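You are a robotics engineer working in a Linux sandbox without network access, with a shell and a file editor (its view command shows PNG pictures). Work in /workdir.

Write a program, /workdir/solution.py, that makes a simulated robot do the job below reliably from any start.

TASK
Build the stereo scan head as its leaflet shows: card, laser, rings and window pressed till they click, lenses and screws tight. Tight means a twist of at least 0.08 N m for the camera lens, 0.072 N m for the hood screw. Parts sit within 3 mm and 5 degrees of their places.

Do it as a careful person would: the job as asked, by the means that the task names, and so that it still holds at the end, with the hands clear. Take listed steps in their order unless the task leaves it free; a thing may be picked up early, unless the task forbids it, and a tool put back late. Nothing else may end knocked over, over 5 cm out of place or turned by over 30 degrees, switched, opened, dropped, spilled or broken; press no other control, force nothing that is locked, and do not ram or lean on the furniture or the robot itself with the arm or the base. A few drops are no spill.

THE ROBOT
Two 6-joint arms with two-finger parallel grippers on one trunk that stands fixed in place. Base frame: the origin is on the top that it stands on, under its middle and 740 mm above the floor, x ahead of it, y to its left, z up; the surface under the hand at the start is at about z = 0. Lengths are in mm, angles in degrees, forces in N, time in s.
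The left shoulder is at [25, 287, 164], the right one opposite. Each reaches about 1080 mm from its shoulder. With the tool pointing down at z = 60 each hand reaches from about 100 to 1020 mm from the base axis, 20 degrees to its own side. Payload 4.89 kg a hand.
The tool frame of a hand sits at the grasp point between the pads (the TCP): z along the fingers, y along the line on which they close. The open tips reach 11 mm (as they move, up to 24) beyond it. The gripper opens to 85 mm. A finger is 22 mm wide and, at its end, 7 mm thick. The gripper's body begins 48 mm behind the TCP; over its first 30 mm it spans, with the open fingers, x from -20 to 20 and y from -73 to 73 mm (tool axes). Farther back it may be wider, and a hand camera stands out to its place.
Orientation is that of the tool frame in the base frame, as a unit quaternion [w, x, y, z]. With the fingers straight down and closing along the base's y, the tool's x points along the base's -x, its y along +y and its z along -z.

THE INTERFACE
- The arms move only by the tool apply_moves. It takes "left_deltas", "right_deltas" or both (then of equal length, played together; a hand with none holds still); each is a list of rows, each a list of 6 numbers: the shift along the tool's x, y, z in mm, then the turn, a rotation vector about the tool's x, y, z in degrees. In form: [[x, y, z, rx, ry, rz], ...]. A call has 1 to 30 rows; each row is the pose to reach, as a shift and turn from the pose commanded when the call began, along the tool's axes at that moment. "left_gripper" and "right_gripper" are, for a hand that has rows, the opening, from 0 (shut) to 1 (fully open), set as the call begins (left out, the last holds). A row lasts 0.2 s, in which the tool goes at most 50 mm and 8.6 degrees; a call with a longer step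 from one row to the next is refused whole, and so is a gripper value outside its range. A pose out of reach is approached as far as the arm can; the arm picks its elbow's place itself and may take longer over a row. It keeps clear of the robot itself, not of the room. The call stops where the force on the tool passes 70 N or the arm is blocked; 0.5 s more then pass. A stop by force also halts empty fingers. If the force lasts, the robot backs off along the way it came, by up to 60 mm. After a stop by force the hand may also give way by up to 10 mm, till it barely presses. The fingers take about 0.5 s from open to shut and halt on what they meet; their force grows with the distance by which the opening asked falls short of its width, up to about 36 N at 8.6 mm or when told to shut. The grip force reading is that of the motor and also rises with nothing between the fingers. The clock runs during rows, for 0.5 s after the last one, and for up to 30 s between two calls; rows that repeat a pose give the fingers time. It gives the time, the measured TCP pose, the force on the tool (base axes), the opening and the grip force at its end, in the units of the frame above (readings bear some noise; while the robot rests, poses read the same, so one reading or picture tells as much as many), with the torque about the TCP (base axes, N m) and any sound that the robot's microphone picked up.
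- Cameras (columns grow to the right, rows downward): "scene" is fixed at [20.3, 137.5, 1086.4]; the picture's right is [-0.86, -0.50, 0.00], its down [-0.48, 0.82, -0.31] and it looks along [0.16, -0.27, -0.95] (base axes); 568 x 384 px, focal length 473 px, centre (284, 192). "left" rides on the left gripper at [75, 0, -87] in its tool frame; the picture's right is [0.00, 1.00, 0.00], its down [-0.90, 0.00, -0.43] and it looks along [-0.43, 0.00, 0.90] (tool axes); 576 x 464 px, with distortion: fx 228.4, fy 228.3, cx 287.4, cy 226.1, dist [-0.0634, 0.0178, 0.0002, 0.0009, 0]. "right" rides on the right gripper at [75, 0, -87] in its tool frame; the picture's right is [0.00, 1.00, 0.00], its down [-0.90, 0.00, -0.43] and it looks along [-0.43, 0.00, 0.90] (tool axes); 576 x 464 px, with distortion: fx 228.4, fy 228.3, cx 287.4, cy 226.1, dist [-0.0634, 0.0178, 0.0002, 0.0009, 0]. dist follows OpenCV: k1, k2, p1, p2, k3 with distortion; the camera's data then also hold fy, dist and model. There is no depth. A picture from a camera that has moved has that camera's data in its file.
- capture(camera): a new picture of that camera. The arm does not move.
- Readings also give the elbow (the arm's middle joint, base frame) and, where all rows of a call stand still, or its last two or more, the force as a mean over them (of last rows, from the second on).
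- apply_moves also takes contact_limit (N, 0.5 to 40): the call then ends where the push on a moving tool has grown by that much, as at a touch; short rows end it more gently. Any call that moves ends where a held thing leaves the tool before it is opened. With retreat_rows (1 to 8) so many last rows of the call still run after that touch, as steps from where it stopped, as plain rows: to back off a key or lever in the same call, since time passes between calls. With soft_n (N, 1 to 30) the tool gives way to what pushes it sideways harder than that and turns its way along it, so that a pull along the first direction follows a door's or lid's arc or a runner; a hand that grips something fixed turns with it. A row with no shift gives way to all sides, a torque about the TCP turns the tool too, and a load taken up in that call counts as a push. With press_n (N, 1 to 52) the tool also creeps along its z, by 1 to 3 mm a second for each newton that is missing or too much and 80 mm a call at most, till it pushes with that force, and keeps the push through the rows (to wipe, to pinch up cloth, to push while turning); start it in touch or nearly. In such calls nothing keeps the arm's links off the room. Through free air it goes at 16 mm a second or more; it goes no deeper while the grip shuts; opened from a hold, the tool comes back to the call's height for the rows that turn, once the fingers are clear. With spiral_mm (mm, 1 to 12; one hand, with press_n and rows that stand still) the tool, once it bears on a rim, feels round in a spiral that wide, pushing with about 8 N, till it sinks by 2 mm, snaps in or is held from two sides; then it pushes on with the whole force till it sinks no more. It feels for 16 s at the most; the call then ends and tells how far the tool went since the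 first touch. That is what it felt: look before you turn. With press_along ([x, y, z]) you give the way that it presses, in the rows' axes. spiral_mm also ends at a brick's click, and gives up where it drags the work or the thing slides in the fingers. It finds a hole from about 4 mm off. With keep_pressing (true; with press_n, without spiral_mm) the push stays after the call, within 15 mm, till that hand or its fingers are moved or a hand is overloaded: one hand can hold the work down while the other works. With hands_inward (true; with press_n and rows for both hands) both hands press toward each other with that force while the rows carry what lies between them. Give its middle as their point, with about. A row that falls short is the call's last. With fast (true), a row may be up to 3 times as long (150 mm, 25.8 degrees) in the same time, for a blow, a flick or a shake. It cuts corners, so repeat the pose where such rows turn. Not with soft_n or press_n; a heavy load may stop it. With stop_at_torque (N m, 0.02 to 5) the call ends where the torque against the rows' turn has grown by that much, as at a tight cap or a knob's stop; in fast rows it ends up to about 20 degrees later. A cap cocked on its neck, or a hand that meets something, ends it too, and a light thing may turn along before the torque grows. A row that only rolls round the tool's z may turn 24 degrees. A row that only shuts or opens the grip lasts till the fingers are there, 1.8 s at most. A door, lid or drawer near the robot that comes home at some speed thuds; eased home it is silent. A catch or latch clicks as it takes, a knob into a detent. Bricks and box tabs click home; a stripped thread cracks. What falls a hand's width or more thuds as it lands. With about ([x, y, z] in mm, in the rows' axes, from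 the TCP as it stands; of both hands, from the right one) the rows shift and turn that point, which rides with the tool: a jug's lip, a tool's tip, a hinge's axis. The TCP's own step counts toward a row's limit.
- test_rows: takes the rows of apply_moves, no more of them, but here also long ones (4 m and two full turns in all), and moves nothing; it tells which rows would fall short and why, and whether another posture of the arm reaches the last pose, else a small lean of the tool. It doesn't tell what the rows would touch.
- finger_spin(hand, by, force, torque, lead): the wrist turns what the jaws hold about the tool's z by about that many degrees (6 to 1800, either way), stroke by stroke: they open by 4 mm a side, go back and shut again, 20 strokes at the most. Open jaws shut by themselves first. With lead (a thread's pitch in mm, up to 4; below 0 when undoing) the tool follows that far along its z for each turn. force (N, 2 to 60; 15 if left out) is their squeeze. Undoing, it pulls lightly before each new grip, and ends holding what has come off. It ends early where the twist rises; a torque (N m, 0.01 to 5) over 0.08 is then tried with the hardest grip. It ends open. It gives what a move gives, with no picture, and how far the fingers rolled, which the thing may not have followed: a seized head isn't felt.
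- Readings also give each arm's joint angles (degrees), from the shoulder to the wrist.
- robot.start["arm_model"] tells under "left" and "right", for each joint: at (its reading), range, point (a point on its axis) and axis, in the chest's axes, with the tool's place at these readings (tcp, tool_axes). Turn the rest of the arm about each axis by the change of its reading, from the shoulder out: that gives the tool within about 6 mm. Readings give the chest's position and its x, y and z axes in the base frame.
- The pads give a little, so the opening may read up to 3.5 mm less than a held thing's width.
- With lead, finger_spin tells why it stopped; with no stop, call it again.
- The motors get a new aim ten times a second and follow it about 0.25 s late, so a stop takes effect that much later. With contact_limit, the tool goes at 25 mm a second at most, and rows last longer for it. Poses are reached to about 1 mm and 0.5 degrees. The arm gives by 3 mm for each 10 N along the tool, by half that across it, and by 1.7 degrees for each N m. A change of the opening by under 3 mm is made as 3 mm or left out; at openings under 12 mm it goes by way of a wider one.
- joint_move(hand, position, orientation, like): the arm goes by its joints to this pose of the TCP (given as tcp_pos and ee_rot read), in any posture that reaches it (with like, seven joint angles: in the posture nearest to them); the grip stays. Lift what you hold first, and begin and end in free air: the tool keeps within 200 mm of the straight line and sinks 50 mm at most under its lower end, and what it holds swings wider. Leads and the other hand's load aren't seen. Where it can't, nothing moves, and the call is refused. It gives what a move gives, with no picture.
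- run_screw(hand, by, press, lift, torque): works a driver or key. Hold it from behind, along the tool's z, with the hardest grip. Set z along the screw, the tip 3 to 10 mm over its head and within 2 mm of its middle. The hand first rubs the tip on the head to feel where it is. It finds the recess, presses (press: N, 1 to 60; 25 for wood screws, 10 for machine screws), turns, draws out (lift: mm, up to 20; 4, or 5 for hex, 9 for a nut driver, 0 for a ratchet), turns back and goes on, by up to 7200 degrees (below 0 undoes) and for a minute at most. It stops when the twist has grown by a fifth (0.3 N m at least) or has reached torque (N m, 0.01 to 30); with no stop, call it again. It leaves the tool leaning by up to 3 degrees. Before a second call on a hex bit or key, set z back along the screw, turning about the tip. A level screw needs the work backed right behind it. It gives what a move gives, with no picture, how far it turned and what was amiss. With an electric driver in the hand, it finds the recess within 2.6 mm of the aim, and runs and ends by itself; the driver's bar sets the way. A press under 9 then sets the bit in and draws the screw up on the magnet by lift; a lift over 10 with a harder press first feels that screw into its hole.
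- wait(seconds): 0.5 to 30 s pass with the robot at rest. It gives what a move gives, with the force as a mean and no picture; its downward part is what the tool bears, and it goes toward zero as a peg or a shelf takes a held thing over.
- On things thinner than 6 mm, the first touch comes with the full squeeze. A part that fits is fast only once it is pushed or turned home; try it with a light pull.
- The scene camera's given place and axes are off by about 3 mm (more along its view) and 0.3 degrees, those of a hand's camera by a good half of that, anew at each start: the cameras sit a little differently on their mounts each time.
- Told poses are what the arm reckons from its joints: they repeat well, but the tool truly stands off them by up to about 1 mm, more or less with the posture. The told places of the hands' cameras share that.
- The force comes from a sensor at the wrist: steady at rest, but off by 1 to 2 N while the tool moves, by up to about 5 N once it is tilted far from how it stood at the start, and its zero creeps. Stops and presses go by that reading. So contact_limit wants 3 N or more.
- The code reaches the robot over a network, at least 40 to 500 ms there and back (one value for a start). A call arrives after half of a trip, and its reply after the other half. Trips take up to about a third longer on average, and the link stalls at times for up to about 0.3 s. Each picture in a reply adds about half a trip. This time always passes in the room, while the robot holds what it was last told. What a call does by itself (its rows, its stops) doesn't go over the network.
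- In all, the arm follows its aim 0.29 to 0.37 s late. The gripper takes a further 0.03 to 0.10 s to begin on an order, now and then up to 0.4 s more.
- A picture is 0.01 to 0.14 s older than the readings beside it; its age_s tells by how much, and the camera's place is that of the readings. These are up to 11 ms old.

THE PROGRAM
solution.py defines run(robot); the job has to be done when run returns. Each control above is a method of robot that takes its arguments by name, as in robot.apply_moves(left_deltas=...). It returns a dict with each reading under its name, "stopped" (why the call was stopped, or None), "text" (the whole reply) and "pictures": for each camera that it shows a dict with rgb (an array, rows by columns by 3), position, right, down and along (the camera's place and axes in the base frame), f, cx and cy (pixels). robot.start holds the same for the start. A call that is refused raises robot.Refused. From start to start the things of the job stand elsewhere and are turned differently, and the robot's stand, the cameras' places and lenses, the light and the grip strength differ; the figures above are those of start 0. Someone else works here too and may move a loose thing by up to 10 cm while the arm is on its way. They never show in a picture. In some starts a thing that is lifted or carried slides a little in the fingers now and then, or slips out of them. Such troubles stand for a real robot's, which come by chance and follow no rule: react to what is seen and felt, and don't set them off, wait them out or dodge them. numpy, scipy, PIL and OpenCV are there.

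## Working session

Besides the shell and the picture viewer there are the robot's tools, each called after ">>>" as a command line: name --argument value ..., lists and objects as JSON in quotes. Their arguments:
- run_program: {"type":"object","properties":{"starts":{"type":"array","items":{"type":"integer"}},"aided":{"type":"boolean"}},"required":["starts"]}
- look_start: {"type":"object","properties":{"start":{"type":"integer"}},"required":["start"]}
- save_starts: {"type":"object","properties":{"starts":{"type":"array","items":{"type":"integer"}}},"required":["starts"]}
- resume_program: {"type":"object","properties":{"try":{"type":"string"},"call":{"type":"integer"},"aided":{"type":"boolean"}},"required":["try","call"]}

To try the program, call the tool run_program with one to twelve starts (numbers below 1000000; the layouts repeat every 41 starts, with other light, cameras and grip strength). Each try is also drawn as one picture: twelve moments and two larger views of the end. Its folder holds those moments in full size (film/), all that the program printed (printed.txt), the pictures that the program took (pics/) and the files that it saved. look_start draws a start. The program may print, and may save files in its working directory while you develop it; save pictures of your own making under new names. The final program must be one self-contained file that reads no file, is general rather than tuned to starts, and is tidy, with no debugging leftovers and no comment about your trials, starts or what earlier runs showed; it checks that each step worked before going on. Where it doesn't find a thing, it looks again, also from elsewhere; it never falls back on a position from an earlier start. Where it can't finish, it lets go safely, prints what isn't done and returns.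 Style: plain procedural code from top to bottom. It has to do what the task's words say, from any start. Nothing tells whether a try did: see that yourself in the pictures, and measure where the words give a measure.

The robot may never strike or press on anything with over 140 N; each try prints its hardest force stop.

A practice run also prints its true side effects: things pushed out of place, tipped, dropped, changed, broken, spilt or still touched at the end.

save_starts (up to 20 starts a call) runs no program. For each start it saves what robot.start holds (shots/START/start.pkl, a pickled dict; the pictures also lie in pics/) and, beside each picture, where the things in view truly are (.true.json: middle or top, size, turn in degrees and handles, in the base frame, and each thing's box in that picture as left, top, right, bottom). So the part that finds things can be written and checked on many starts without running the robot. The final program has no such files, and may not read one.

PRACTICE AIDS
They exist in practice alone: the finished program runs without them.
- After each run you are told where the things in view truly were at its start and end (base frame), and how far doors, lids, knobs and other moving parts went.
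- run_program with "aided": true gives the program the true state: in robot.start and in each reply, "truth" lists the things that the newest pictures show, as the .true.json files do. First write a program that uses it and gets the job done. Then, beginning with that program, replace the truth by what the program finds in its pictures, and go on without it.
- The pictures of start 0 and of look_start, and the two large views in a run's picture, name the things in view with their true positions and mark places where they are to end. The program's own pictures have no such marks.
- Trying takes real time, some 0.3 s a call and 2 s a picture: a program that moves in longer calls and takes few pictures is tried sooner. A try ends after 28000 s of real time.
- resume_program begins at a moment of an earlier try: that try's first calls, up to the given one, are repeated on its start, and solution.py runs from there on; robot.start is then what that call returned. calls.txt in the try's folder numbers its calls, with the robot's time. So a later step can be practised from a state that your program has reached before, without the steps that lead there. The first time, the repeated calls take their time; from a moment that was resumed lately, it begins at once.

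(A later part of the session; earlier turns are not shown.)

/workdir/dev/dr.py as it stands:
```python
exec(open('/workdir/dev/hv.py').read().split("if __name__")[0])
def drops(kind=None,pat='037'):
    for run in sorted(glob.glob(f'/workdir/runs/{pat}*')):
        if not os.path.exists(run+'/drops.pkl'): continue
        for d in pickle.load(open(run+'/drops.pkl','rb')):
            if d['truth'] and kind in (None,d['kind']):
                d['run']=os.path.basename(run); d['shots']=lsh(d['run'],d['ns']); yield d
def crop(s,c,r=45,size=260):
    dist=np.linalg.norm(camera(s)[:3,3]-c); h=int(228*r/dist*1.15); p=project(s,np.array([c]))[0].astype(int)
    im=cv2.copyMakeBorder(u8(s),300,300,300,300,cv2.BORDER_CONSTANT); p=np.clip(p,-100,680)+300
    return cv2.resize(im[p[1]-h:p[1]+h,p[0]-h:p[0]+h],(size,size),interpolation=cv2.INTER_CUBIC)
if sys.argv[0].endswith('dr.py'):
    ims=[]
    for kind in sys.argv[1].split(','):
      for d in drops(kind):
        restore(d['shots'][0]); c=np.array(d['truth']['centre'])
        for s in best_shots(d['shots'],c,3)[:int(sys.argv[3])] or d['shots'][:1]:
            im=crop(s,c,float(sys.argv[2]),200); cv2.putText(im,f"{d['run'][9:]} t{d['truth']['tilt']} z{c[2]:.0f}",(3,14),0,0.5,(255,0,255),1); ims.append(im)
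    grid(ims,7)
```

```bash
cd /workdir; cat dev/lib.py dev/hv.py dev/off.py dev/ed.py dev/rep dev/sm dev/build; python3 dev/dr.py ring,window,sink 35 2; nproc; free -g
```

```text
import glob,pickle,json,sys,os,time
for _f in sorted(glob.glob('/workdir/src/*.py')): exec(compile(open(_f).read(),_f,'exec'))
np.set_printoptions(precision=2, suppress=True, linewidth=170)
def grid(ims,n,path='/workdir/v/a.png'):
    h=max(i.shape[0] for i in ims); w=max(i.shape[1] for i in ims)
    ims=[cv2.copyMakeBorder(i,0,h-i.shape[0],0,w-i.shape[1],cv2.BORDER_CONSTANT) for i in ims]
    while len(ims)%n: ims.append(np.zeros_like(ims[0]))
    cv2.imwrite(path,np.vstack([np.hstack(ims[i:i+n]) for i in range(0,len(ims),n)])[...,::-1])
def u8(shot): return np.clip(shot['layers'][...,:3]/4096*225,0,255).astype(np.uint8)
def overlay(shot,items,s=3,half=None,at=None,screens=()):
    pts=[]
    for model,pose in items:
        e=visible_edges(model,pose,shot,screens)
        if len(e): pts.append(project(shot,carry(pose,e[:,:3])))
    im=u8(shot); H,W=im.shape[:2]
    al=np.vstack(pts) if pts else np.array([[W/2,H/2]])
    if at is not None: al=project(shot,np.atleast_2d(at))
    if half is None: lo=np.maximum(al.min(0)-12,0).astype(int); hi=np.minimum(al.max(0)+12,(W,H)).astype(int)
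    else:
        c=np.clip((al.min(0)+al.max(0))/2,half,np.array((W,H))-half); lo=(c-half).astype(int); hi=lo+2*np.array(half)
    im=cv2.resize(im[lo[1]:hi[1],lo[0]:hi[0]],None,fx=s,fy=s,interpolation=cv2.INTER_CUBIC)
    for k,P in enumerate(pts):
        for p in P: cv2.circle(im,tuple((((p-lo+0.5)*s-0.5)*16).astype(int)),16,[(255,0,255),(0,255,0),(0,255,255)][k%3],-1,cv2.LINE_AA,4)
    return im
def rect(shot,T,xr,yr,s,tick=10):
    xs=np.arange(xr[0],xr[1],1/s); ys=np.arange(yr[1],yr[0],-1/s)
    X=np.stack(np.broadcast_arrays(xs[None,:],ys[:,None],0.),-1)
    uv=project(shot,carry(T,X)).astype(np.float32)
    im=cv2.remap(u8(shot),uv[...,0],uv[...,1],cv2.INTER_CUBIC)
    if tick:
        for x in range(-600,600,tick):
            for y in range(-600,600,tick):
                if xr[0]<=x<xr[1] and yr[0]<y<=yr[1]: cv2.circle(im,(int((x-xr[0])*s),int((yr[1]-y)*s)),3 if (x%50==0 and y%50==0) else 1,(255,0,255),-1)
    return im
def oldshots(run):
    return [dict(develop(s['pic'],s['hand'],frame(*s['pose']),85),tag=s['tag']) for s in pickle.load(open(f'/workdir/runs/{run}/shots.pkl','rb'))]
def lsh(run,n=None):
    run=f'/workdir/runs/{run}' if os.path.isdir(f'/workdir/runs/{run}') else sorted(glob.glob(f'/workdir/runs/{run}*'))[-1]
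    out=[]
    for f in sorted(glob.glob(run+'/sh/*.pkl')):
        if n is not None and int(f[-8:-4]) not in n: continue
        s=pickle.load(open(f,'rb')); out.append(s)
        if 'rgb' in s:
            rgb=s.pop('rgb').astype(np.float32); s['layers']=np.int16(4096*np.dstack([rgb,(rgb[...,2]-rgb[...,:2].mean(2))/(rgb.mean(2)+0.1)])); s.pop('colours',0); s.pop('unhidden',0)
    return out
def groups(model,pose,shots):
    marks=swatches(model); colour,group=marks[:,6].astype(int),marks[:,7].astype(int); halo=group<0
    P=carry(pose,marks[:,:3]); N=marks[:,3:6]@pose[:3,:3].T; F=np.zeros(len(P)); W=np.zeros(len(P))
    for s in shots:
        facing=(unit(camera(s)[:3,3]-P)*N).sum(-1); px=project(s,P)[None]
        w=np.where(halo,ramp(np.abs(facing),0.45,0.25),ramp(facing,0.15,0.6))*sample(unhidden(s),px)[0]
        f=np.array([sample(colours_of(s)[c],px[:,i:i+1])[0,0] for i,c in enumerate(colour)])
        f[halo]=(1-f[halo])*(0.5+0.5*sample(colours_of(s)[-1],px[:,halo])[0]); F+=w*f; W+=w
    return ' '.join(f"{g}:{COLOURS[colour[group==g][0]]}{F[group==g].sum()/W[group==g].sum():.2f}/{W[group==g].sum()/len(shots):.0f}" for g in np.unique(group) if W[group==g].sum()>0.5)
exec(open('/workdir/dev/lib.py').read())
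def restore(s):
    mount.update(s['mount']); things[:]=[dict(t) for t in s['things']]
    F=fitted()
    if F: add_to_head(F[-1],F[-1]['seat'])
def true_head(s):
    t=[u for u in s['truth'] if u['name'] in('scan head chassis',)]
    return t and (t[0]['centre'][:2],t[0]['yaw'])
if __name__=='__main__' and sys.argv[0].endswith('hv.py'):
    ims=[]
    for s in lsh(sys.argv[1]):
        if s['by']=='line_up' and (len(sys.argv)<3 or str(s['n']) in sys.argv[2].split(',')):
            restore(s); pose,share,count=fit(MODELS['head'],head_pose(),[s],(3,3,0,0,0,2),reaches=(7,4,2.5,2),screens=s['load'])
            print(s['n'],round(share,2),count,pose[:2,3],round(heading(pose[:3,0]),1),true_head(s))
            ims.append(overlay(s,[(MODELS['head'],pose)],s=2,half=(150,170),screens=s['load']))
    grid(ims[:6],3)
"""offline: load a saved state"""
exec(open('/workdir/dev/lib.py').read())
def note(*a): print('  >',*[np.round(x,2) if isinstance(x,(float,np.floating,np.ndarray)) else x for x in a])
def put(h,T,w=40):
    q=solve_arm(h,T) if T.ndim==2 else T; T=place_arm(h,q)[0][0]
    x,y,z,ww=Rotation.from_matrix(T[:3,:3]).as_quat(); now.update({h+'_tcp_pos':T[:3,3],h+'_ee_rot':[ww,x,y,z],h+'_joint angles':np.insert(q,2,0),h+'_width':w}); aim[h]=T
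def state(run,tag):
    d=pickle.load(open(sorted(glob.glob(f'/workdir/runs/{run}*'),key=len)[0]+f'/state_{tag}.pkl','rb')); things[:]=d['things']; mount.update(d['mount']); bench.update(d['bench'])
    for h in HANDS: held[h]=None if d['held'][h] is None else things[d['held'][h]]; put(h,d['aim'][h] if solve_arm(h,d['aim'][h]) is not None else PARKS[0])
    if fitted(): add_to_head(fitted()[-1],fitted()[-1]['seat'])
def why(hand,pose,width,skip=()):
    q=solve_arm(hand,pose)
    if q is None: return 'no ik'
    c,r,l=arm_balls(hand,q,width); pad=r+np.where(np.arange(len(r))<l,6,np.clip(r-8,0,4)); out={}
    for t in standing(*skip): out[t['kind']]=min(out.get(t['kind'],999),min((distance_to(s,carry(inverse(t['pose']),c[0,3:]))-pad[3:]).min() for s in MODELS[t['kind']]['solids']))
    d=clutter_distance(c[0,3:])-pad[3:]; out['clutter@'+str(c[0,3+d.argmin()].round())]=d.min(); out['total']=room(hand,[pose],width,skip=skip)
    return q.round(),[(k,round(v,1)) for k,v in sorted(out.items(),key=lambda kv:kv[1])[:3]]
import sys
def ed(name,*pairs):
    p='/workdir/src/'+name; s=open(p).read()
    for a,b in zip(pairs[::2],pairs[1::2]):
        assert s.count(a)==1,(name,s.count(a),a); s=s.replace(a,b)
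    open(p,'w').write(s)
def defn(name,fn,text):
    """replace (or delete) a top-level function"""
    import re
    p='/workdir/src/'+name; s=open(p).read()
    m=re.search(r'^def '+fn+r'\(.*?(?=^\S|\Z)',s,re.S|re.M)
    m=re.search(r'^def '+fn+r'\(.*\n(?:(?:[ \t].*)?\n)*',s,re.M); assert m,fn
    tail=s[m.end():]
    open(p,'w').write(s[:m.start()]+(text.strip('\n')+'\n'+('\n\n' if tail else '') if text.strip() else '')+tail)
#!/bin/bash
# one line per step for each start of a run
for d in $(ls -d /workdir/runs/$1* | sort -V); do python3 - $d <<'PY'
import sys,re
L=open(sys.argv[1]+'/log.txt').read().split('\n'); out=[]; cur=None; t=0
for l in L:
    m=re.match(r'#\d+ ([\d.]+) ',l)
    if m: t=float(m[1])
    if l.startswith('====='): cur=dict(k=l.split()[2][:3],t=t,p=0,x=''); out.append(cur)
    if cur is None: continue
    cur['e']=t
    if '> probe' in l: cur['p']+=1
    if '> TROUBLE' in l: cur['x']+='!'
    if '> SLID' in l: cur['x']+='s'
    if 'passed its limit' in l or 'blocked' in l: cur['x']+='F'
    if 'out of reach' in l: cur['x']+='R'
    if '> stiff' in l: cur['x']+='q'
    if 'by look_round' in l and cur['k']!='cha': cur['x']+='l'
def sq(x): return ''.join(c+(str(x.count(c)) if x.count(c)>1 else '') for c in dict.fromkeys(x))
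print(sys.argv[1].split('/')[-1][4:],*[f"{c['k']}{c['e']-c['t']:.0f}"+(f"p{c['p']}" if c['p']>1 else '')+sq(c['x']) for c in out],*[l.split('real')[1] for l in L if '> cpu' in l])
PY
done
#!/bin/bash
# short summary of a run: notes only.  usage: sm RUN [exclude-regex] [width]
d=$(ls -d /workdir/runs/$1 2>/dev/null || ls -d /workdir/runs/$1* | tail -1)
grep -E "^(  >|  TRUE|=====|.*STOP:[^s])" $d/log.txt | grep -Ev "> found|finger_spin|${2:-zzzz}" | sed 's/[| ]*stops so far: [0-9]*, the hardest at [0-9]* N//; s/left_mean force[^|]*| right_mean force: \[[^]]*\]//; s/apply_moves //; s/_deltas//; s/  */ /g; s/ off in tool axes//' | cut -c1-${3:-150}
#!/usr/bin/env python3
"""build the self-contained file from src/ -> path given (default /workdir/final.py)"""
import glob,re,sys
head=open('/workdir/dev/header.txt').read()
text=''.join(open(f).read() for f in sorted(glob.glob('/workdir/src/*.py')) if 'a0_' not in f)
text=''.join(l for l in text.splitlines(True) if not re.match(r'\s*note\(',l))
out=sys.argv[1] if len(sys.argv)>1 else '/workdir/final.py'
open(out,'w').write(head+text); compile(head+text,out,'exec')
print(out,len((head+text).splitlines()),'lines; long:',sum(len(l)>130 for l in text.splitlines()))
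2
               total        used        free      shared  buff/cache   available
Mem:               3           0           2           0           1           3
Swap:              0           0           0
```

View /workdir/v/a.png

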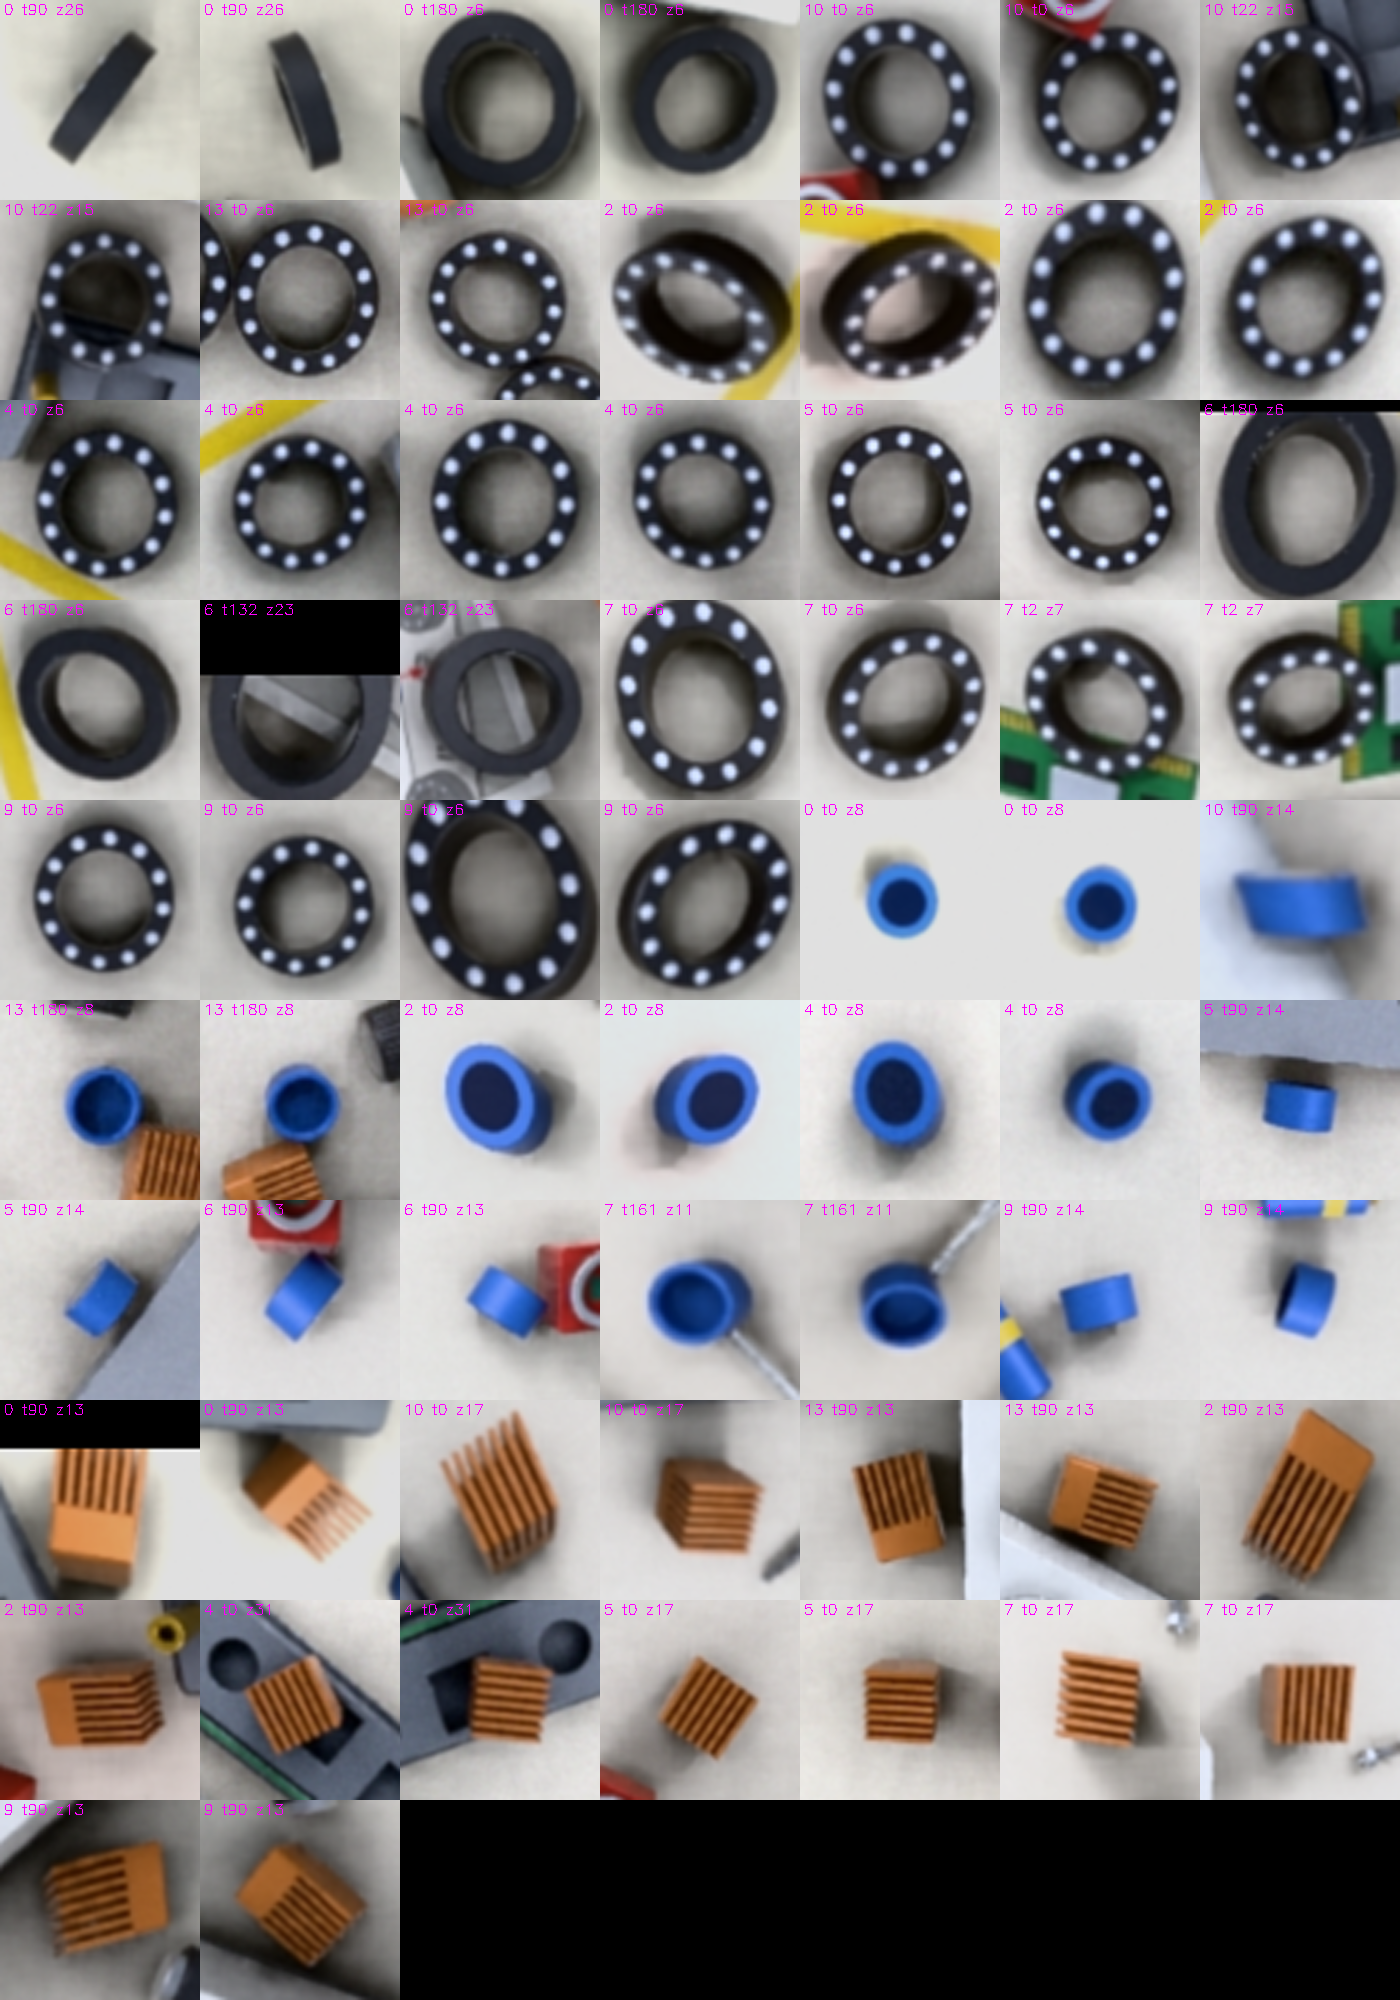

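```bash
cd /workdir; grep -l "left the tool" runs/*/log.txt | while read f; do echo "== $f"; grep -B1 -A2 "left the tool" $f | sed 's/[| ]*stops so far: [0-9]*, the hardest at [0-9]* N//; s/left_mean force[^|]*| right_mean force: \[[^]]*\]//; s/apply_moves //; s/_deltas//; s/  */ /g' | cut -c1-210; done | head -150
```

```text
== runs/028_start1/log.txt
#87 143.0 {'right': 1, 'right_gripper': 0.0} r:[186.7, -75.9, 28.4] F[-0.7, -0.3, 3.9] w50.8 
#88 144.6 {'right': 5} r:[186.7, -75.9, 78.2] F[0.0, 0.4, 0.4] w0.0 stopped in row 5 (right hand): the held thing left the tool; the commanded pose is now the measured one STOP:stopped in row 5 (right hand): th
 > TROUBLE the chassis slipped out of the right hand
#89 145.8 {'right': 1, 'right_gripper': 0.10588235294117647} r:[186.8, -75.8, 78.0] F[-0.2, 0.4, 0.1] w10.1 
== runs/028_start2/log.txt
#278 466.9 {'left': 1, 'left_gripper': 0.0} l:[174.6, -366.7, 27.5] F[-1.0, -0.3, -0.6] w19.6 
#279 468.4 {'left': 5} l:[200.2, -359.6, 59.5] F[-1.5, -0.8, -1.2] w0.0 stopped in row 5 (left hand): the held thing left the tool; the commanded pose is now the measured one STOP:stopped in row 5 (left hand): 
 > TROUBLE the laser slipped out of the left hand
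#280 469.9 {'left': 1, 'left_gripper': 0.10588235294117647} l:[200.4, -359.8, 59.5] F[-1.3, -0.5, -1.6] w10.1 
== runs/030_start4/log.txt
 > grasp card [0.57 0.45 0.4 0.41 0.47 0.46 0.53] 57 [ 0.13 0.16 -0.04 -0.04 0.27 0.45]
#90 163.8 {'left': 9} l:[346.4, -186.4, 106.9] F[-0.2, 0.7, -0.5] w0.0 head pan, tilt: [-4.8, 66.7] | stopped in row 5 (left hand): the held thing left the tool; the commanded pose is now the measured one STOP:
 > TROUBLE the card slipped out of the left hand
#91 165.3 {'left': 1, 'left_gripper': 0.10588235294117647} l:[346.4, -186.3, 106.9] F[0.1, 0.1, -0.2] w10.0 | head pan, tilt: [-4.8, 66.7] 
== runs/030_start6/log.txt
#267 485.7 {'right': 1, 'right_gripper': 0.27058823529411763} r:[18.1, -580.2, 724.9] F[-0.5, -0.1, -0.4] w22.8 
#268 489.0 {'left': 24} l:[274.3, -170.7, 96.1] F[-0.8, -0.5, -0.1] w0.0 stopped in row 12 (left hand): the held thing left the tool; the commanded pose is now the measured one STOP:stopped in row 12 (left hand
 > TROUBLE the screw slipped out of the left hand
 > way screw right 1.45 False 13 20.0
== runs/030_start7/log.txt
#272 597.4 {'right': 1, 'right_gripper': 0.0} r:[456.3, -319.8, 25.4] F[-0.2, 0.8, 3.1] w4.0 
#273 598.8 {'right': 5} r:[455.1, -319.7, 51.5] F[0.3, 0.9, -0.4] w0.0 stopped in row 3 (right hand): the held thing left the tool; the commanded pose is now the measured one STOP:stopped in row 3 (right hand):
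 > TROUBLE the screw slipped out of the right hand
#274 601.2 {'right': 1, 'right_gripper': 0.10588235294117647} r:[455.0, -319.8, 51.4] F[0.6, 1.0, -0.7] w10.0 
--
#408 1047.8 {'left': 20} l:[436.8, 483.0, 467.4] F[-0.3, -0.5, -0.2] w22.8 
#409 1050.2 {'right': 12} r:[431.4, -188.3, 100.8] F[-0.5, 1.6, 0.3] w0.0 heard: thud | stopped in row 6 (right hand): the held thing left the tool; the commanded pose is now the measured one STOP:stopped in ro
 > TROUBLE the screw slipped out of the right hand
#410 1052.3 {'right': 1, 'right_gripper': 0.10588235294117647} r:[431.8, -188.5, 101.3] F[0.2, 1.4, -0.3] w10.0 
--
#637 1771.6 {'left': 1, 'left_gripper': 0.6258823529411766} l:[337.8, -32.5, 120.3] F[-0.4, 1.6, -2.0] w52.8 
#638 1774.1 {'right': 4} r:[368.1, -73.6, 162.1] F[-0.5, 3.9, -2.4] w22.1 stopped in row 4 (right hand): the held thing left the tool; the commanded pose is now the measured one STOP:stopped in row 4 (right han
#639 1776.0 {'left': 25} l:[344.3, -49.6, 173.3] F[-2.0, 3.7, -3.1] w54.4 | stopped in row 4 (right hand): the force on the tool passed its limit at 70 N (the readings are from after the stop) (hand on the othe
#640 1785.3 {'right': 30} r:[72.7, -214.7, 325.7] F[-1.1, 2.4, 1.4] w0.0 
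== runs/031_start0/log.txt
#89 163.6 {'left': 5} l:[380.3, -276.2, 95.7] F[0.3, 0.3, -0.6] w5.5 
#90 165.4 {'left': 14} l:[360.9, -228.5, 137.5] F[-0.4, 0.7, -0.3] w0.0 stopped in row 6 (left hand): the held thing left the tool; the commanded pose is now the measured one STOP:stopped in row 6 (left hand): 
#91 167.6 wait {'seconds': 1.5} l:[360.8, -228.4, 137.6] F[-0.3, 0.7, -0.4] w0.0 r:[437.4, -483.1, 466.3] F[0.3, -0.7, -0.3] w8.8 
 > TROUBLE the card slipped out of the left hand
== runs/031_start14/log.txt
#254 476.9 {'left': 1, 'left_gripper': 0.0} l:[483.3, -287.3, 26.8] F[-1.7, -0.3, 4.9] w2.8 
#255 478.1 {'left': 5} l:[482.8, -287.8, 50.3] F[-1.2, -0.3, -0.3] w0.0 stopped in row 3 (left hand): the held thing left the tool; the commanded pose is now the measured one STOP:stopped in row 3 (left hand): 
#256 480.3 wait {'seconds': 1.5} l:[483.0, -287.6, 50.5] F[-1.4, -0.5, -0.5] w0.0 r:[439.1, -483.5, 466.4] F[0.3, 0.7, 0.3] w0.0 
 > TROUBLE the screw slipped out of the left hand
--
 > probe [0.4 0.8] [0.24 1.24] 23.03
#538 1615.3 {'right': 30, 'contact_limit': 3.5} r:[311.3, -439.7, 115.6] F[-1.0, 0.5, -0.4] w0.0 | stopped in row 10 (right hand): the held thing left the tool; the commanded pose is now the measured one STOP:s
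#539 1617.5 wait {'seconds': 1.5} l:[439.8, 483.3, 466.5] F[-1.4, -0.4, -0.6] w16.0 r:[311.3, -439.7, 115.6] F[-0.9, 0.3, -0.1] w0.0 
 > TROUBLE the screw slipped out of the right hand
--
#786 2341.5 {'left': 5} l:[177.1, -158.7, 79.4] F[-1.0, -0.5, -0.4] w20.8 
#787 2342.2 {'right': 1, 'right_gripper': 0.4823529411764706} r:[17.4, -578.8, 726.2] F[-1.0, 0.4, 0.1] w41.5 | stopped in row 1 (left hand): the held thing left the tool; the commanded pose is now the measured
#788 2347.5 {'left': 22} l:[330.3, 6.2, 116.9] F[-1.4, 1.8, -1.3] w0.0 
 > TROUBLE the lens slipped out of the left hand
== runs/031_start2/log.txt
#845 2711.7 {'right': 1, 'right_gripper': 0.0} r:[441.2, -409.9, 24.1] F[-0.6, 0.0, 0.5] w4.0 
#846 2713.3 {'right': 5} r:[441.6, -409.8, 74.1] F[-1.0, 0.1, -0.1] w0.0 stopped in row 5 (right hand): the held thing left the tool; the commanded pose is now the measured one STOP:stopped in row 5 (right hand
#847 2715.5 wait {'seconds': 1.5} l:[437.0, 483.0, 465.7] F[0.4, 0.1, 0.2] w18.1 r:[441.5, -409.7, 74.3] F[-0.8, 0.0, -0.2] w0.0 
 > TROUBLE the screw slipped out of the right hand
== runs/031_start5/log.txt
#353 787.3 {'left': 1, 'left_gripper': 0.0} l:[452.9, -188.4, 25.6] F[0.5, 0.9, 4.0] w3.5 
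#354 788.6 {'left': 5} l:[451.5, -187.4, 48.6] F[-0.1, 0.3, 0.1] w0.0 stopped in row 3 (left hand): the held thing left the tool; the commanded pose is now the measured one STOP:stopped in row 3 (left hand): th
#355 791.0 wait {'seconds': 1.5} l:[451.6, -187.4, 48.7] F[-0.4, 0.4, -0.1] w0.0 r:[17.3, -579.0, 725.2] F[0.3, -0.7, -1.1] w31.2 
 > TROUBLE the screw slipped out of the left hand
== runs/031_start6/log.txt
#416 973.2 {'left': 1, 'left_gripper': 0.27058823529411763} l:[438.3, 483.7, 465.1] F[-0.2, -0.7, -0.8] w22.8 
#417 975.7 {'right': 20} r:[234.2, -87.4, 115.2] F[-0.6, -0.1, 0.0] w0.0 heard: thud | stopped in row 10 (right hand): the held thing left the tool; the commanded pose is now the measured one STOP:stopped in ro
#418 977.7 wait {'seconds': 1.5} l:[438.3, 483.7, 465.1] F[0.0, -0.4, -0.8] w22.8 r:[234.2, -87.5, 115.2] F[-0.5, -0.4, -0.2] w0.0 
 > TROUBLE the screw slipped out of the right hand
== runs/031_start9/log.txt
#526 1456.8 finger_spin {'hand': 'left', 'by': 70.0, 'torque': 0.11, 'lead': 0.01} l:[248.9, -130.0, 77.4] F[-0.6, -0.1, -0.3] w0.0 | fingers rolled: 0.0 | strokes: 0 | stopped: the grip shut on nothing STOP:th
#527 1457.6 {'left': 1} l:[249.0, -129.9, 77.4] F[-0.3, 0.0, -0.5] w0.0 | stopped in row 1 (left hand): the held thing left the tool; the commanded pose is now the measured one STOP:stopped in row 1 (left hand)
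 > spin the grip shut on nothing [ -0.38 -1.31 -3.2 -0.08 -0.08 -34.9 ]
#528 1459.4 {'left': 5} l:[250.0, -129.5, 90.0] F[0.5, 0.3, -0.6] w0.0 
== runs/034_start1/log.txt
#158 293.7 {'left': 20} l:[437.2, 483.3, 465.7] F[1.2, -0.3, -0.4] w16.0 
#159 295.0 {'right': 19} r:[302.7, -17.3, 136.9] F[-0.2, -0.4, -0.7] w0.0 stopped in row 4 (right hand): the held thing left the tool; the commanded pose is now the measured one STOP:stopped in row 4 (right han
#160 297.0 wait {'seconds': 1.5} l:[437.2, 483.1, 465.8] F[1.0, -0.4, -0.2] w16.0 r:[302.8, -17.5, 136.9] F[0.0, -0.2, -0.9] w0.0 
 > TROUBLE the screw slipped out of the right hand
== runs/034_start2/log.txt
 > rose 0.2
#135 263.3 {'right': 5} r:[116.6, -112.0, 53.3] F[-0.5, -0.3, -0.3] w0.0 stopped in row 3 (right hand): the held thing left the tool; the commanded pose is now the measured one STOP:stopped in row 3 (right hand
#136 265.5 wait {'seconds': 1.5} l:[436.0, 483.4, 467.0] F[0.0, 0.3, -0.2] w15.6 r:[116.6, -112.0, 53.3] F[-0.4, -0.3, -0.2] w0.0 
 > TROUBLE the screw slipped out of the right hand
== runs/034_start5/log.txt
#134 327.9 {'left': 13} l:[16.4, 577.8, 727.2] F[0.2, 0.2, 0.0] w10.0 
#135 330.6 {'right': 30} r:[500.9, -310.0, 366.3] F[-0.3, -0.2, -1.1] w0.0 heard: thud | stopped in row 10 (right hand): the held thing left the tool; the commanded pose is now the measured one STOP:stopped in 
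#136 333.0 wait {'seconds': 1.5} l:[17.1, 577.5, 727.5] F[0.2, 0.0, 0.0] w10.0 r:[500.9, -309.8, 366.3] F[-0.1, -0.4, -1.0] w0.0 
 > TROUBLE the screw slipped out of the right hand
== runs/034_start9/log.txt
#198 614.3 {'left': 3} l:[327.4, -70.2, 116.0] F[3.2, 0.1, -0.1] w3.5 
#199 630.9 {'right': 27} r:[251.1, -706.1, 428.0] F[0.2, -0.9, -0.1] w22.9 heard: thud | stopped in row 15 (left hand): the held thing left the tool; the commanded pose is now the measured one STOP:stopped in r
#200 632.1 {'right': 2} r:[251.2, -705.9, 458.0] F[0.7, -0.9, -0.6] w23.1 
 > TROUBLE the right hand finds no free way
== runs/037_start13/log.txt
 > rose 0.1
#131 281.4 {'right': 5} r:[384.8, -302.6, 91.0] F[-0.2, 0.3, -0.9] w0.0 stopped in row 5 (right hand): the held thing left the tool; the commanded pose is now the measured one STOP:stopped in row 5 (right hand)
#132 283.8 wait {'seconds': 1.5} l:[17.5, 577.7, 726.7] F[-0.3, 0.4, 0.5] w8.9 r:[385.0, -302.6, 91.1] F[-0.1, -0.3, -0.6] w0.0 
 > TROUBLE the card slipped out of the right hand
--
 > rose 0.1
#218 490.7 {'right': 5} r:[119.2, 16.7, 70.4] F[-0.2, -1.7, -1.3] w0.0 stopped in row 5 (right hand): the held thing left the tool; the commanded pose is now the measured one STOP:stopped in row 5 (right hand):
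#219 493.0 wait {'seconds': 1.5} l:[437.3, 483.6, 466.1] F[-0.1, -0.2, 0.2] w9.6 r:[119.3, 16.8, 70.4] F[-0.2, -1.9, -1.0] w0.0 
 > TROUBLE the lens slipped out of the right hand
== runs/037_start15/log.txt
#88 162.8 {'right': 5} r:[359.2, 5.8, 91.5] F[0.4, 0.5, -2.3] w58.0 
#89 164.9 {'right': 24} r:[360.8, 2.2, 139.1] F[-0.2, 0.8, -0.2] w0.0 stopped in row 6 (right hand): the held thing left the tool; the commanded pose is now the measured one STOP:stopped in row 6 (right hand): 
#90 167.1 wait {'seconds': 1.5} l:[437.8, 482.5, 467.1] F[0.3, 0.2, -0.4] w10.0 r:[360.7, 2.3, 139.1] F[0.0, 1.0, 0.0] w0.0 
 > TROUBLE the hood slipped out of the right hand
== runs/037_start4/log.txt
 > rose 0.0
#89 165.1 {'left': 5} l:[381.3, -309.9, 98.7] F[-0.2, 0.6, -0.9] w0.0 head pan, tilt: [-4.8, 66.7] | stopped in row 5 (left hand): the held thing left the tool; the commanded pose is now the measured one STOP:s
#90 167.2 wait {'seconds': 1.5} l:[381.4, -310.1, 99.2] F[-0.1, 0.1, -0.2] w0.0 r:[437.1, -482.8, 466.7] F[-0.3, 0.2, -0.2] w10.0 | head pan, tilt: [-4.8, 66.7] 
 > TROUBLE the card slipped out of the left hand
== runs/037_start5/log.txt
 > rose 0.3
#102 231.6 {'right': 5} r:[-42.6, -187.0, 83.1] F[-0.7, 0.2, -1.1] w0.0 stopped in row 5 (right hand): the held thing left the tool; the commanded pose is now the measured one STOP:stopped in row 5 (right hand)
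#103 233.9 wait {'seconds': 1.5} l:[438.3, 484.0, 464.9] F[-0.2, -0.1, -0.3] w9.2 r:[-42.7, -186.9, 82.9] F[-0.5, 0.2, -1.1] w0.0 
 > TROUBLE the hood slipped out of the right hand
```

```bash
cd /workdir; python3 dev/dr.py card,hood 60 3; cat > /tmp/t.py <<'E'
import sys; sys.argv=['x']
exec(open('/workdir/dev/dr.py').read())
for d in drops():
    t=d['truth']; print(d['run'][9:],d['kind'],d['point'].round(),t['centre'],t['tilt'],t.get('yaw'),t['foot_top_z'],[s['hand'][0] for s in d['shots']])
print(t)
E
python3 /tmp/t.py
```

```text
0 card [279. -73.  96.] [304.0, -96.0, 3.0] 90 -89.0 [0.0, 6.0] ['l', 'l', 'l']
0 sink [249. -35. 125.] [197.0, -147.0, 13.0] 90 -38.0 [0.0, 25.0] ['l', 'l', 'l']
0 window [ 159. -207.  106.] [171.0, -210.0, 8.0] 0 -100.0 [0.0, 15.0] ['l', 'l', 'l']
0 ring [283.  86. 147.] [306.0, 117.0, 26.0] 90 -19.0 [-10.0, 62.0] ['l', 'l', 'l']
0 laser [256. -90. 119.] [303.0, -133.0, 12.0] 83 3.0 [-4.0, 28.0] ['r', 'r', 'r']
0 module [251.   1. 129.] [250.0, -1.0, 32.0] 0 138.0 [14.0, 50.0] ['r', 'r', 'r']
0 module [266.  16.  92.] [251.0, -4.0, 32.0] 0 137.0 [14.0, 50.0] ['r', 'r', 'r']
0 ring [416. 117. 121.] [332.0, 97.0, 6.0] 180 -43.0 [0.0, 12.0] ['l', 'l', 'l']
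0 hood [315. -54. 118.] [353.0, -53.0, 25.0] 2 -91.0 [0.0, 51.0] ['l', 'l', 'l']
10 card [ 377. -233.  105.] [375.0, -253.0, 7.0] 90 -78.0 [-4.0, 18.0] ['l', 'l', 'l']
10 sink [ 293. -114.  116.] [251.0, -216.0, 17.0] 0 178.0 [0.0, 34.0] ['l', 'l', 'l']
10 window [ 509. -323.  110.] [733.0, -382.0, 14.0] 90 164.0 [-6.0, 33.0] ['l', 'l', 'l']
10 ring [226.  52. 137.] [159.0, 48.0, 6.0] 0 -23.0 [0.0, 12.0] ['l', 'l', 'l']
10 laser [ 308. -153.  111.] [275.0, -244.0, 20.0] 139 49.0 [-5.0, 44.0] ['l', 'l', 'l']
10 module [278. -46. 119.] [247.0, -35.0, 18.0] 0 -136.0 [0.0, 36.0] ['l', 'l', 'l']
10 ring [332.  -9. 136.] [338.0, -30.0, 15.0] 22 53.0 [-4.0, 34.0] ['l', 'l', 'l']
13 sink [197. -33. 120.] [170.0, -21.0, 13.0] 90 -136.0 [0.0, 25.0] ['r', 'r', 'r']
13 ring [409.  57. 140.] [454.0, 68.0, 6.0] 0 103.0 [0.0, 12.0] ['l', 'l', 'l']
13 window [126. -63. 106.] [136.0, -23.0, 8.0] 180 -115.0 [0.0, 15.0] ['l', 'l', 'l']
13 screw [244. -33.  85.] [256.0, -49.0, 3.0] 83 143.0 [-4.0, 10.0] ['r', 'r', 'r']
2 card [ 356. -256.   97.] [350.0, -297.0, 19.0] 90 -65.0 [16.0, 22.0] ['l', 'l', 'l']
2 sink [257. -47.  94.] [236.0, 61.0, 13.0] 90 2.0 [0.0, 25.0] ['l', 'l', 'l']
2 window [ 225. -191.  113.] [91.0, -160.0, 8.0] 0 -81.0 [0.0, 15.0] ['l', 'l', 'l']
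2 ring [340. 104. 110.] [102.0, 196.0, 6.0] 0 74.0 [0.0, 12.0] ['l', 'l', 'l']
2 laser [ 265. -173.   92.] [142.0, -312.0, 10.0] 90 79.0 [-1.0, 21.0] ['r', 'r', 'r']
2 module [254.  30.  96.] [205.0, -61.0, 15.0] 90 31.0 [0.0, 29.0] ['r', 'r', 'r']
2 module [256.   8. 112.] [213.0, -24.0, 15.0] 90 -125.0 [0.0, 29.0] ['r', 'r', 'r']
2 ring [107. 174. 138.] [18.0, 218.0, 6.0] 0 72.0 [0.0, 12.0] ['r', 'r', 'r']
2 hood [319. -80. 119.] [362.0, -91.0, 25.0] 0 -89.0 [0.0, 49.0] ['r', 'r', 'r']
4 sink [249. -15. 103.] [252.0, -44.0, 31.0] 0 -26.0 [14.0, 48.0] ['r', 'r', 'r']
4 window [157. -48. 112.] [148.0, -158.0, 8.0] 0 54.0 [0.0, 15.0] ['r', 'r', 'r']
4 ring [409. 232. 139.] [393.0, 256.0, 6.0] 0 -158.0 [0.0, 12.0] ['r', 'r', 'r']
4 module [277.  13. 112.] [311.0, 28.0, 15.0] 90 144.0 [0.0, 29.0] ['r', 'r', 'r']
4 module [248.  41. 104.] [311.0, 28.0, 15.0] 90 177.0 [0.0, 29.0] ['r', 'r', 'r']
4 ring [269.  66. 103.] [257.0, 119.0, 6.0] 0 -91.0 [0.0, 12.0] ['r', 'r', 'r']
4 hood [345. -60. 127.] [388.0, -58.0, 36.0] 33 -99.0 [0.0, 73.0] ['r', 'r', 'r']
5 card [ 342. -190.  124.] [362.0, -176.0, 3.0] 90 -103.0 [0.0, 6.0] ['l', 'l', 'l']
5 sink [156. -67. 101.] [130.0, -81.0, 17.0] 0 -64.0 [0.0, 34.0] ['r', 'r', 'r']
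5 module [220. -21. 115.] [202.0, -42.0, 18.0] 0 -57.0 [0.0, 36.0] ['l', 'l', 'l']
5 screw [241.  54. 125.] [313.0, 45.0, 3.0] 84 59.0 [-4.0, 11.0] ['r', 'r', 'r']
5 ring [314. -53.  98.] [343.0, -66.0, 6.0] 0 65.0 [0.0, 12.0] ['r', 'r', 'r']
5 window [ 282. -269.  125.] [301.0, -262.0, 14.0] 90 82.0 [-3.0, 30.0] ['l', 'l', 'l']
5 lens [258.  28. 122.] [194.0, 83.0, 13.0] 87 -124.0 [-4.0, 31.0] ['r', 'r', 'r']
6 card [ 363. -242.   99.] [357.0, -260.0, 19.0] 90 -106.0 [16.0, 22.0] ['l', 'l', 'l']
6 window [ 133. -161.  103.] [138.0, -101.0, 13.0] 90 38.0 [-1.0, 28.0] ['l', 'l', 'l']
6 ring [164.  50. 133.] [159.0, 182.0, 6.0] 180 -70.0 [0.0, 12.0] ['l', 'l', 'l']
6 laser [ 242. -141.   89.] [231.0, -301.0, 10.0] 90 -9.0 [-1.0, 21.0] ['l', 'l', 'l']
6 module [240. -36. 124.] [142.0, -71.0, 18.0] 0 -104.0 [0.0, 36.0] ['l', 'l', 'l']
6 ring [361.  79. 135.] [494.0, 82.0, 23.0] 132 168.0 [-3.0, 49.0] ['l', 'l', 'l']
7 card [ 304. -230.  124.] [314.0, -206.0, 3.0] 90 -69.0 [0.0, 6.0] ['l', 'l', 'l']
7 sink [ 147. -167.  107.] [81.0, -161.0, 17.0] 0 -29.0 [0.0, 34.0] ['l', 'l', 'l']
7 module [240.  97. 107.] [263.0, 127.0, 18.0] 0 8.0 [0.0, 36.0] ['l', 'l', 'l']
7 ring [355. 157. 115.] [430.0, 69.0, 6.0] 0 1.0 [0.0, 12.0] ['l', 'l', 'l']
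7 window [ 231. -207.  107.] [430.0, -234.0, 11.0] 161 23.0 [-1.0, 24.0] ['l', 'l', 'l']
7 lens [ 156. -140.   99.] [202.0, -81.0, 62.0] 87 -143.0 [42.0, 83.0] ['r', 'r', 'r']
7 ring [ 149. -134.  128.] [280.0, -215.0, 7.0] 2 95.0 [0.0, 14.0] ['r', 'r', 'r']
7 screw [ 176. -183.  108.] [196.0, -247.0, 3.0] 84 163.0 [-4.0, 11.0] ['r', 'r', 'r']
9 card [ 333. -195.  105.] [406.0, -236.0, 10.0] 90 -103.0 [-4.0, 23.0] ['l', 'l', 'l']
9 sink [336. -78. 123.] [312.0, 10.0, 13.0] 90 -26.0 [0.0, 25.0] ['l', 'l', 'l']
9 module [422. 212. 106.] [443.0, 232.0, 18.0] 0 65.0 [0.0, 36.0] ['l', 'l', 'l']
9 screw [238.  72. 139.] [205.0, 70.0, 3.0] 84 -68.0 [-4.0, 10.0] ['l', 'l', 'l']
9 ring [357. 138. 145.] [367.0, 161.0, 6.0] 0 124.0 [0.0, 12.0] ['l', 'l', 'l']
9 window [ 176. -170.   88.] [162.0, -204.0, 14.0] 90 163.0 [-4.0, 31.0] ['l', 'l', 'l']
9 lens [262.  67. 117.] [241.0, 169.0, 21.0] 180 -144.0 [0.0, 41.0] ['r', 'r', 'r']
9 ring [248.  59. 131.] [367.0, 161.0, 6.0] 0 124.0 [0.0, 12.0] ['r', 'r', 'r']
9 screw [259.  66. 110.] [251.0, 36.0, 14.0] 106 -177.0 [5.0, 22.0] ['r', 'r', 'r']
{'name': 'hood screw', 'centre': [251.0, 36.0, 14.0], 'size': [9.0, 9.0, 26.0], 'yaw': -177.0, 'tilt': 106, 'foot_top_z': [5.0, 22.0]}
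```

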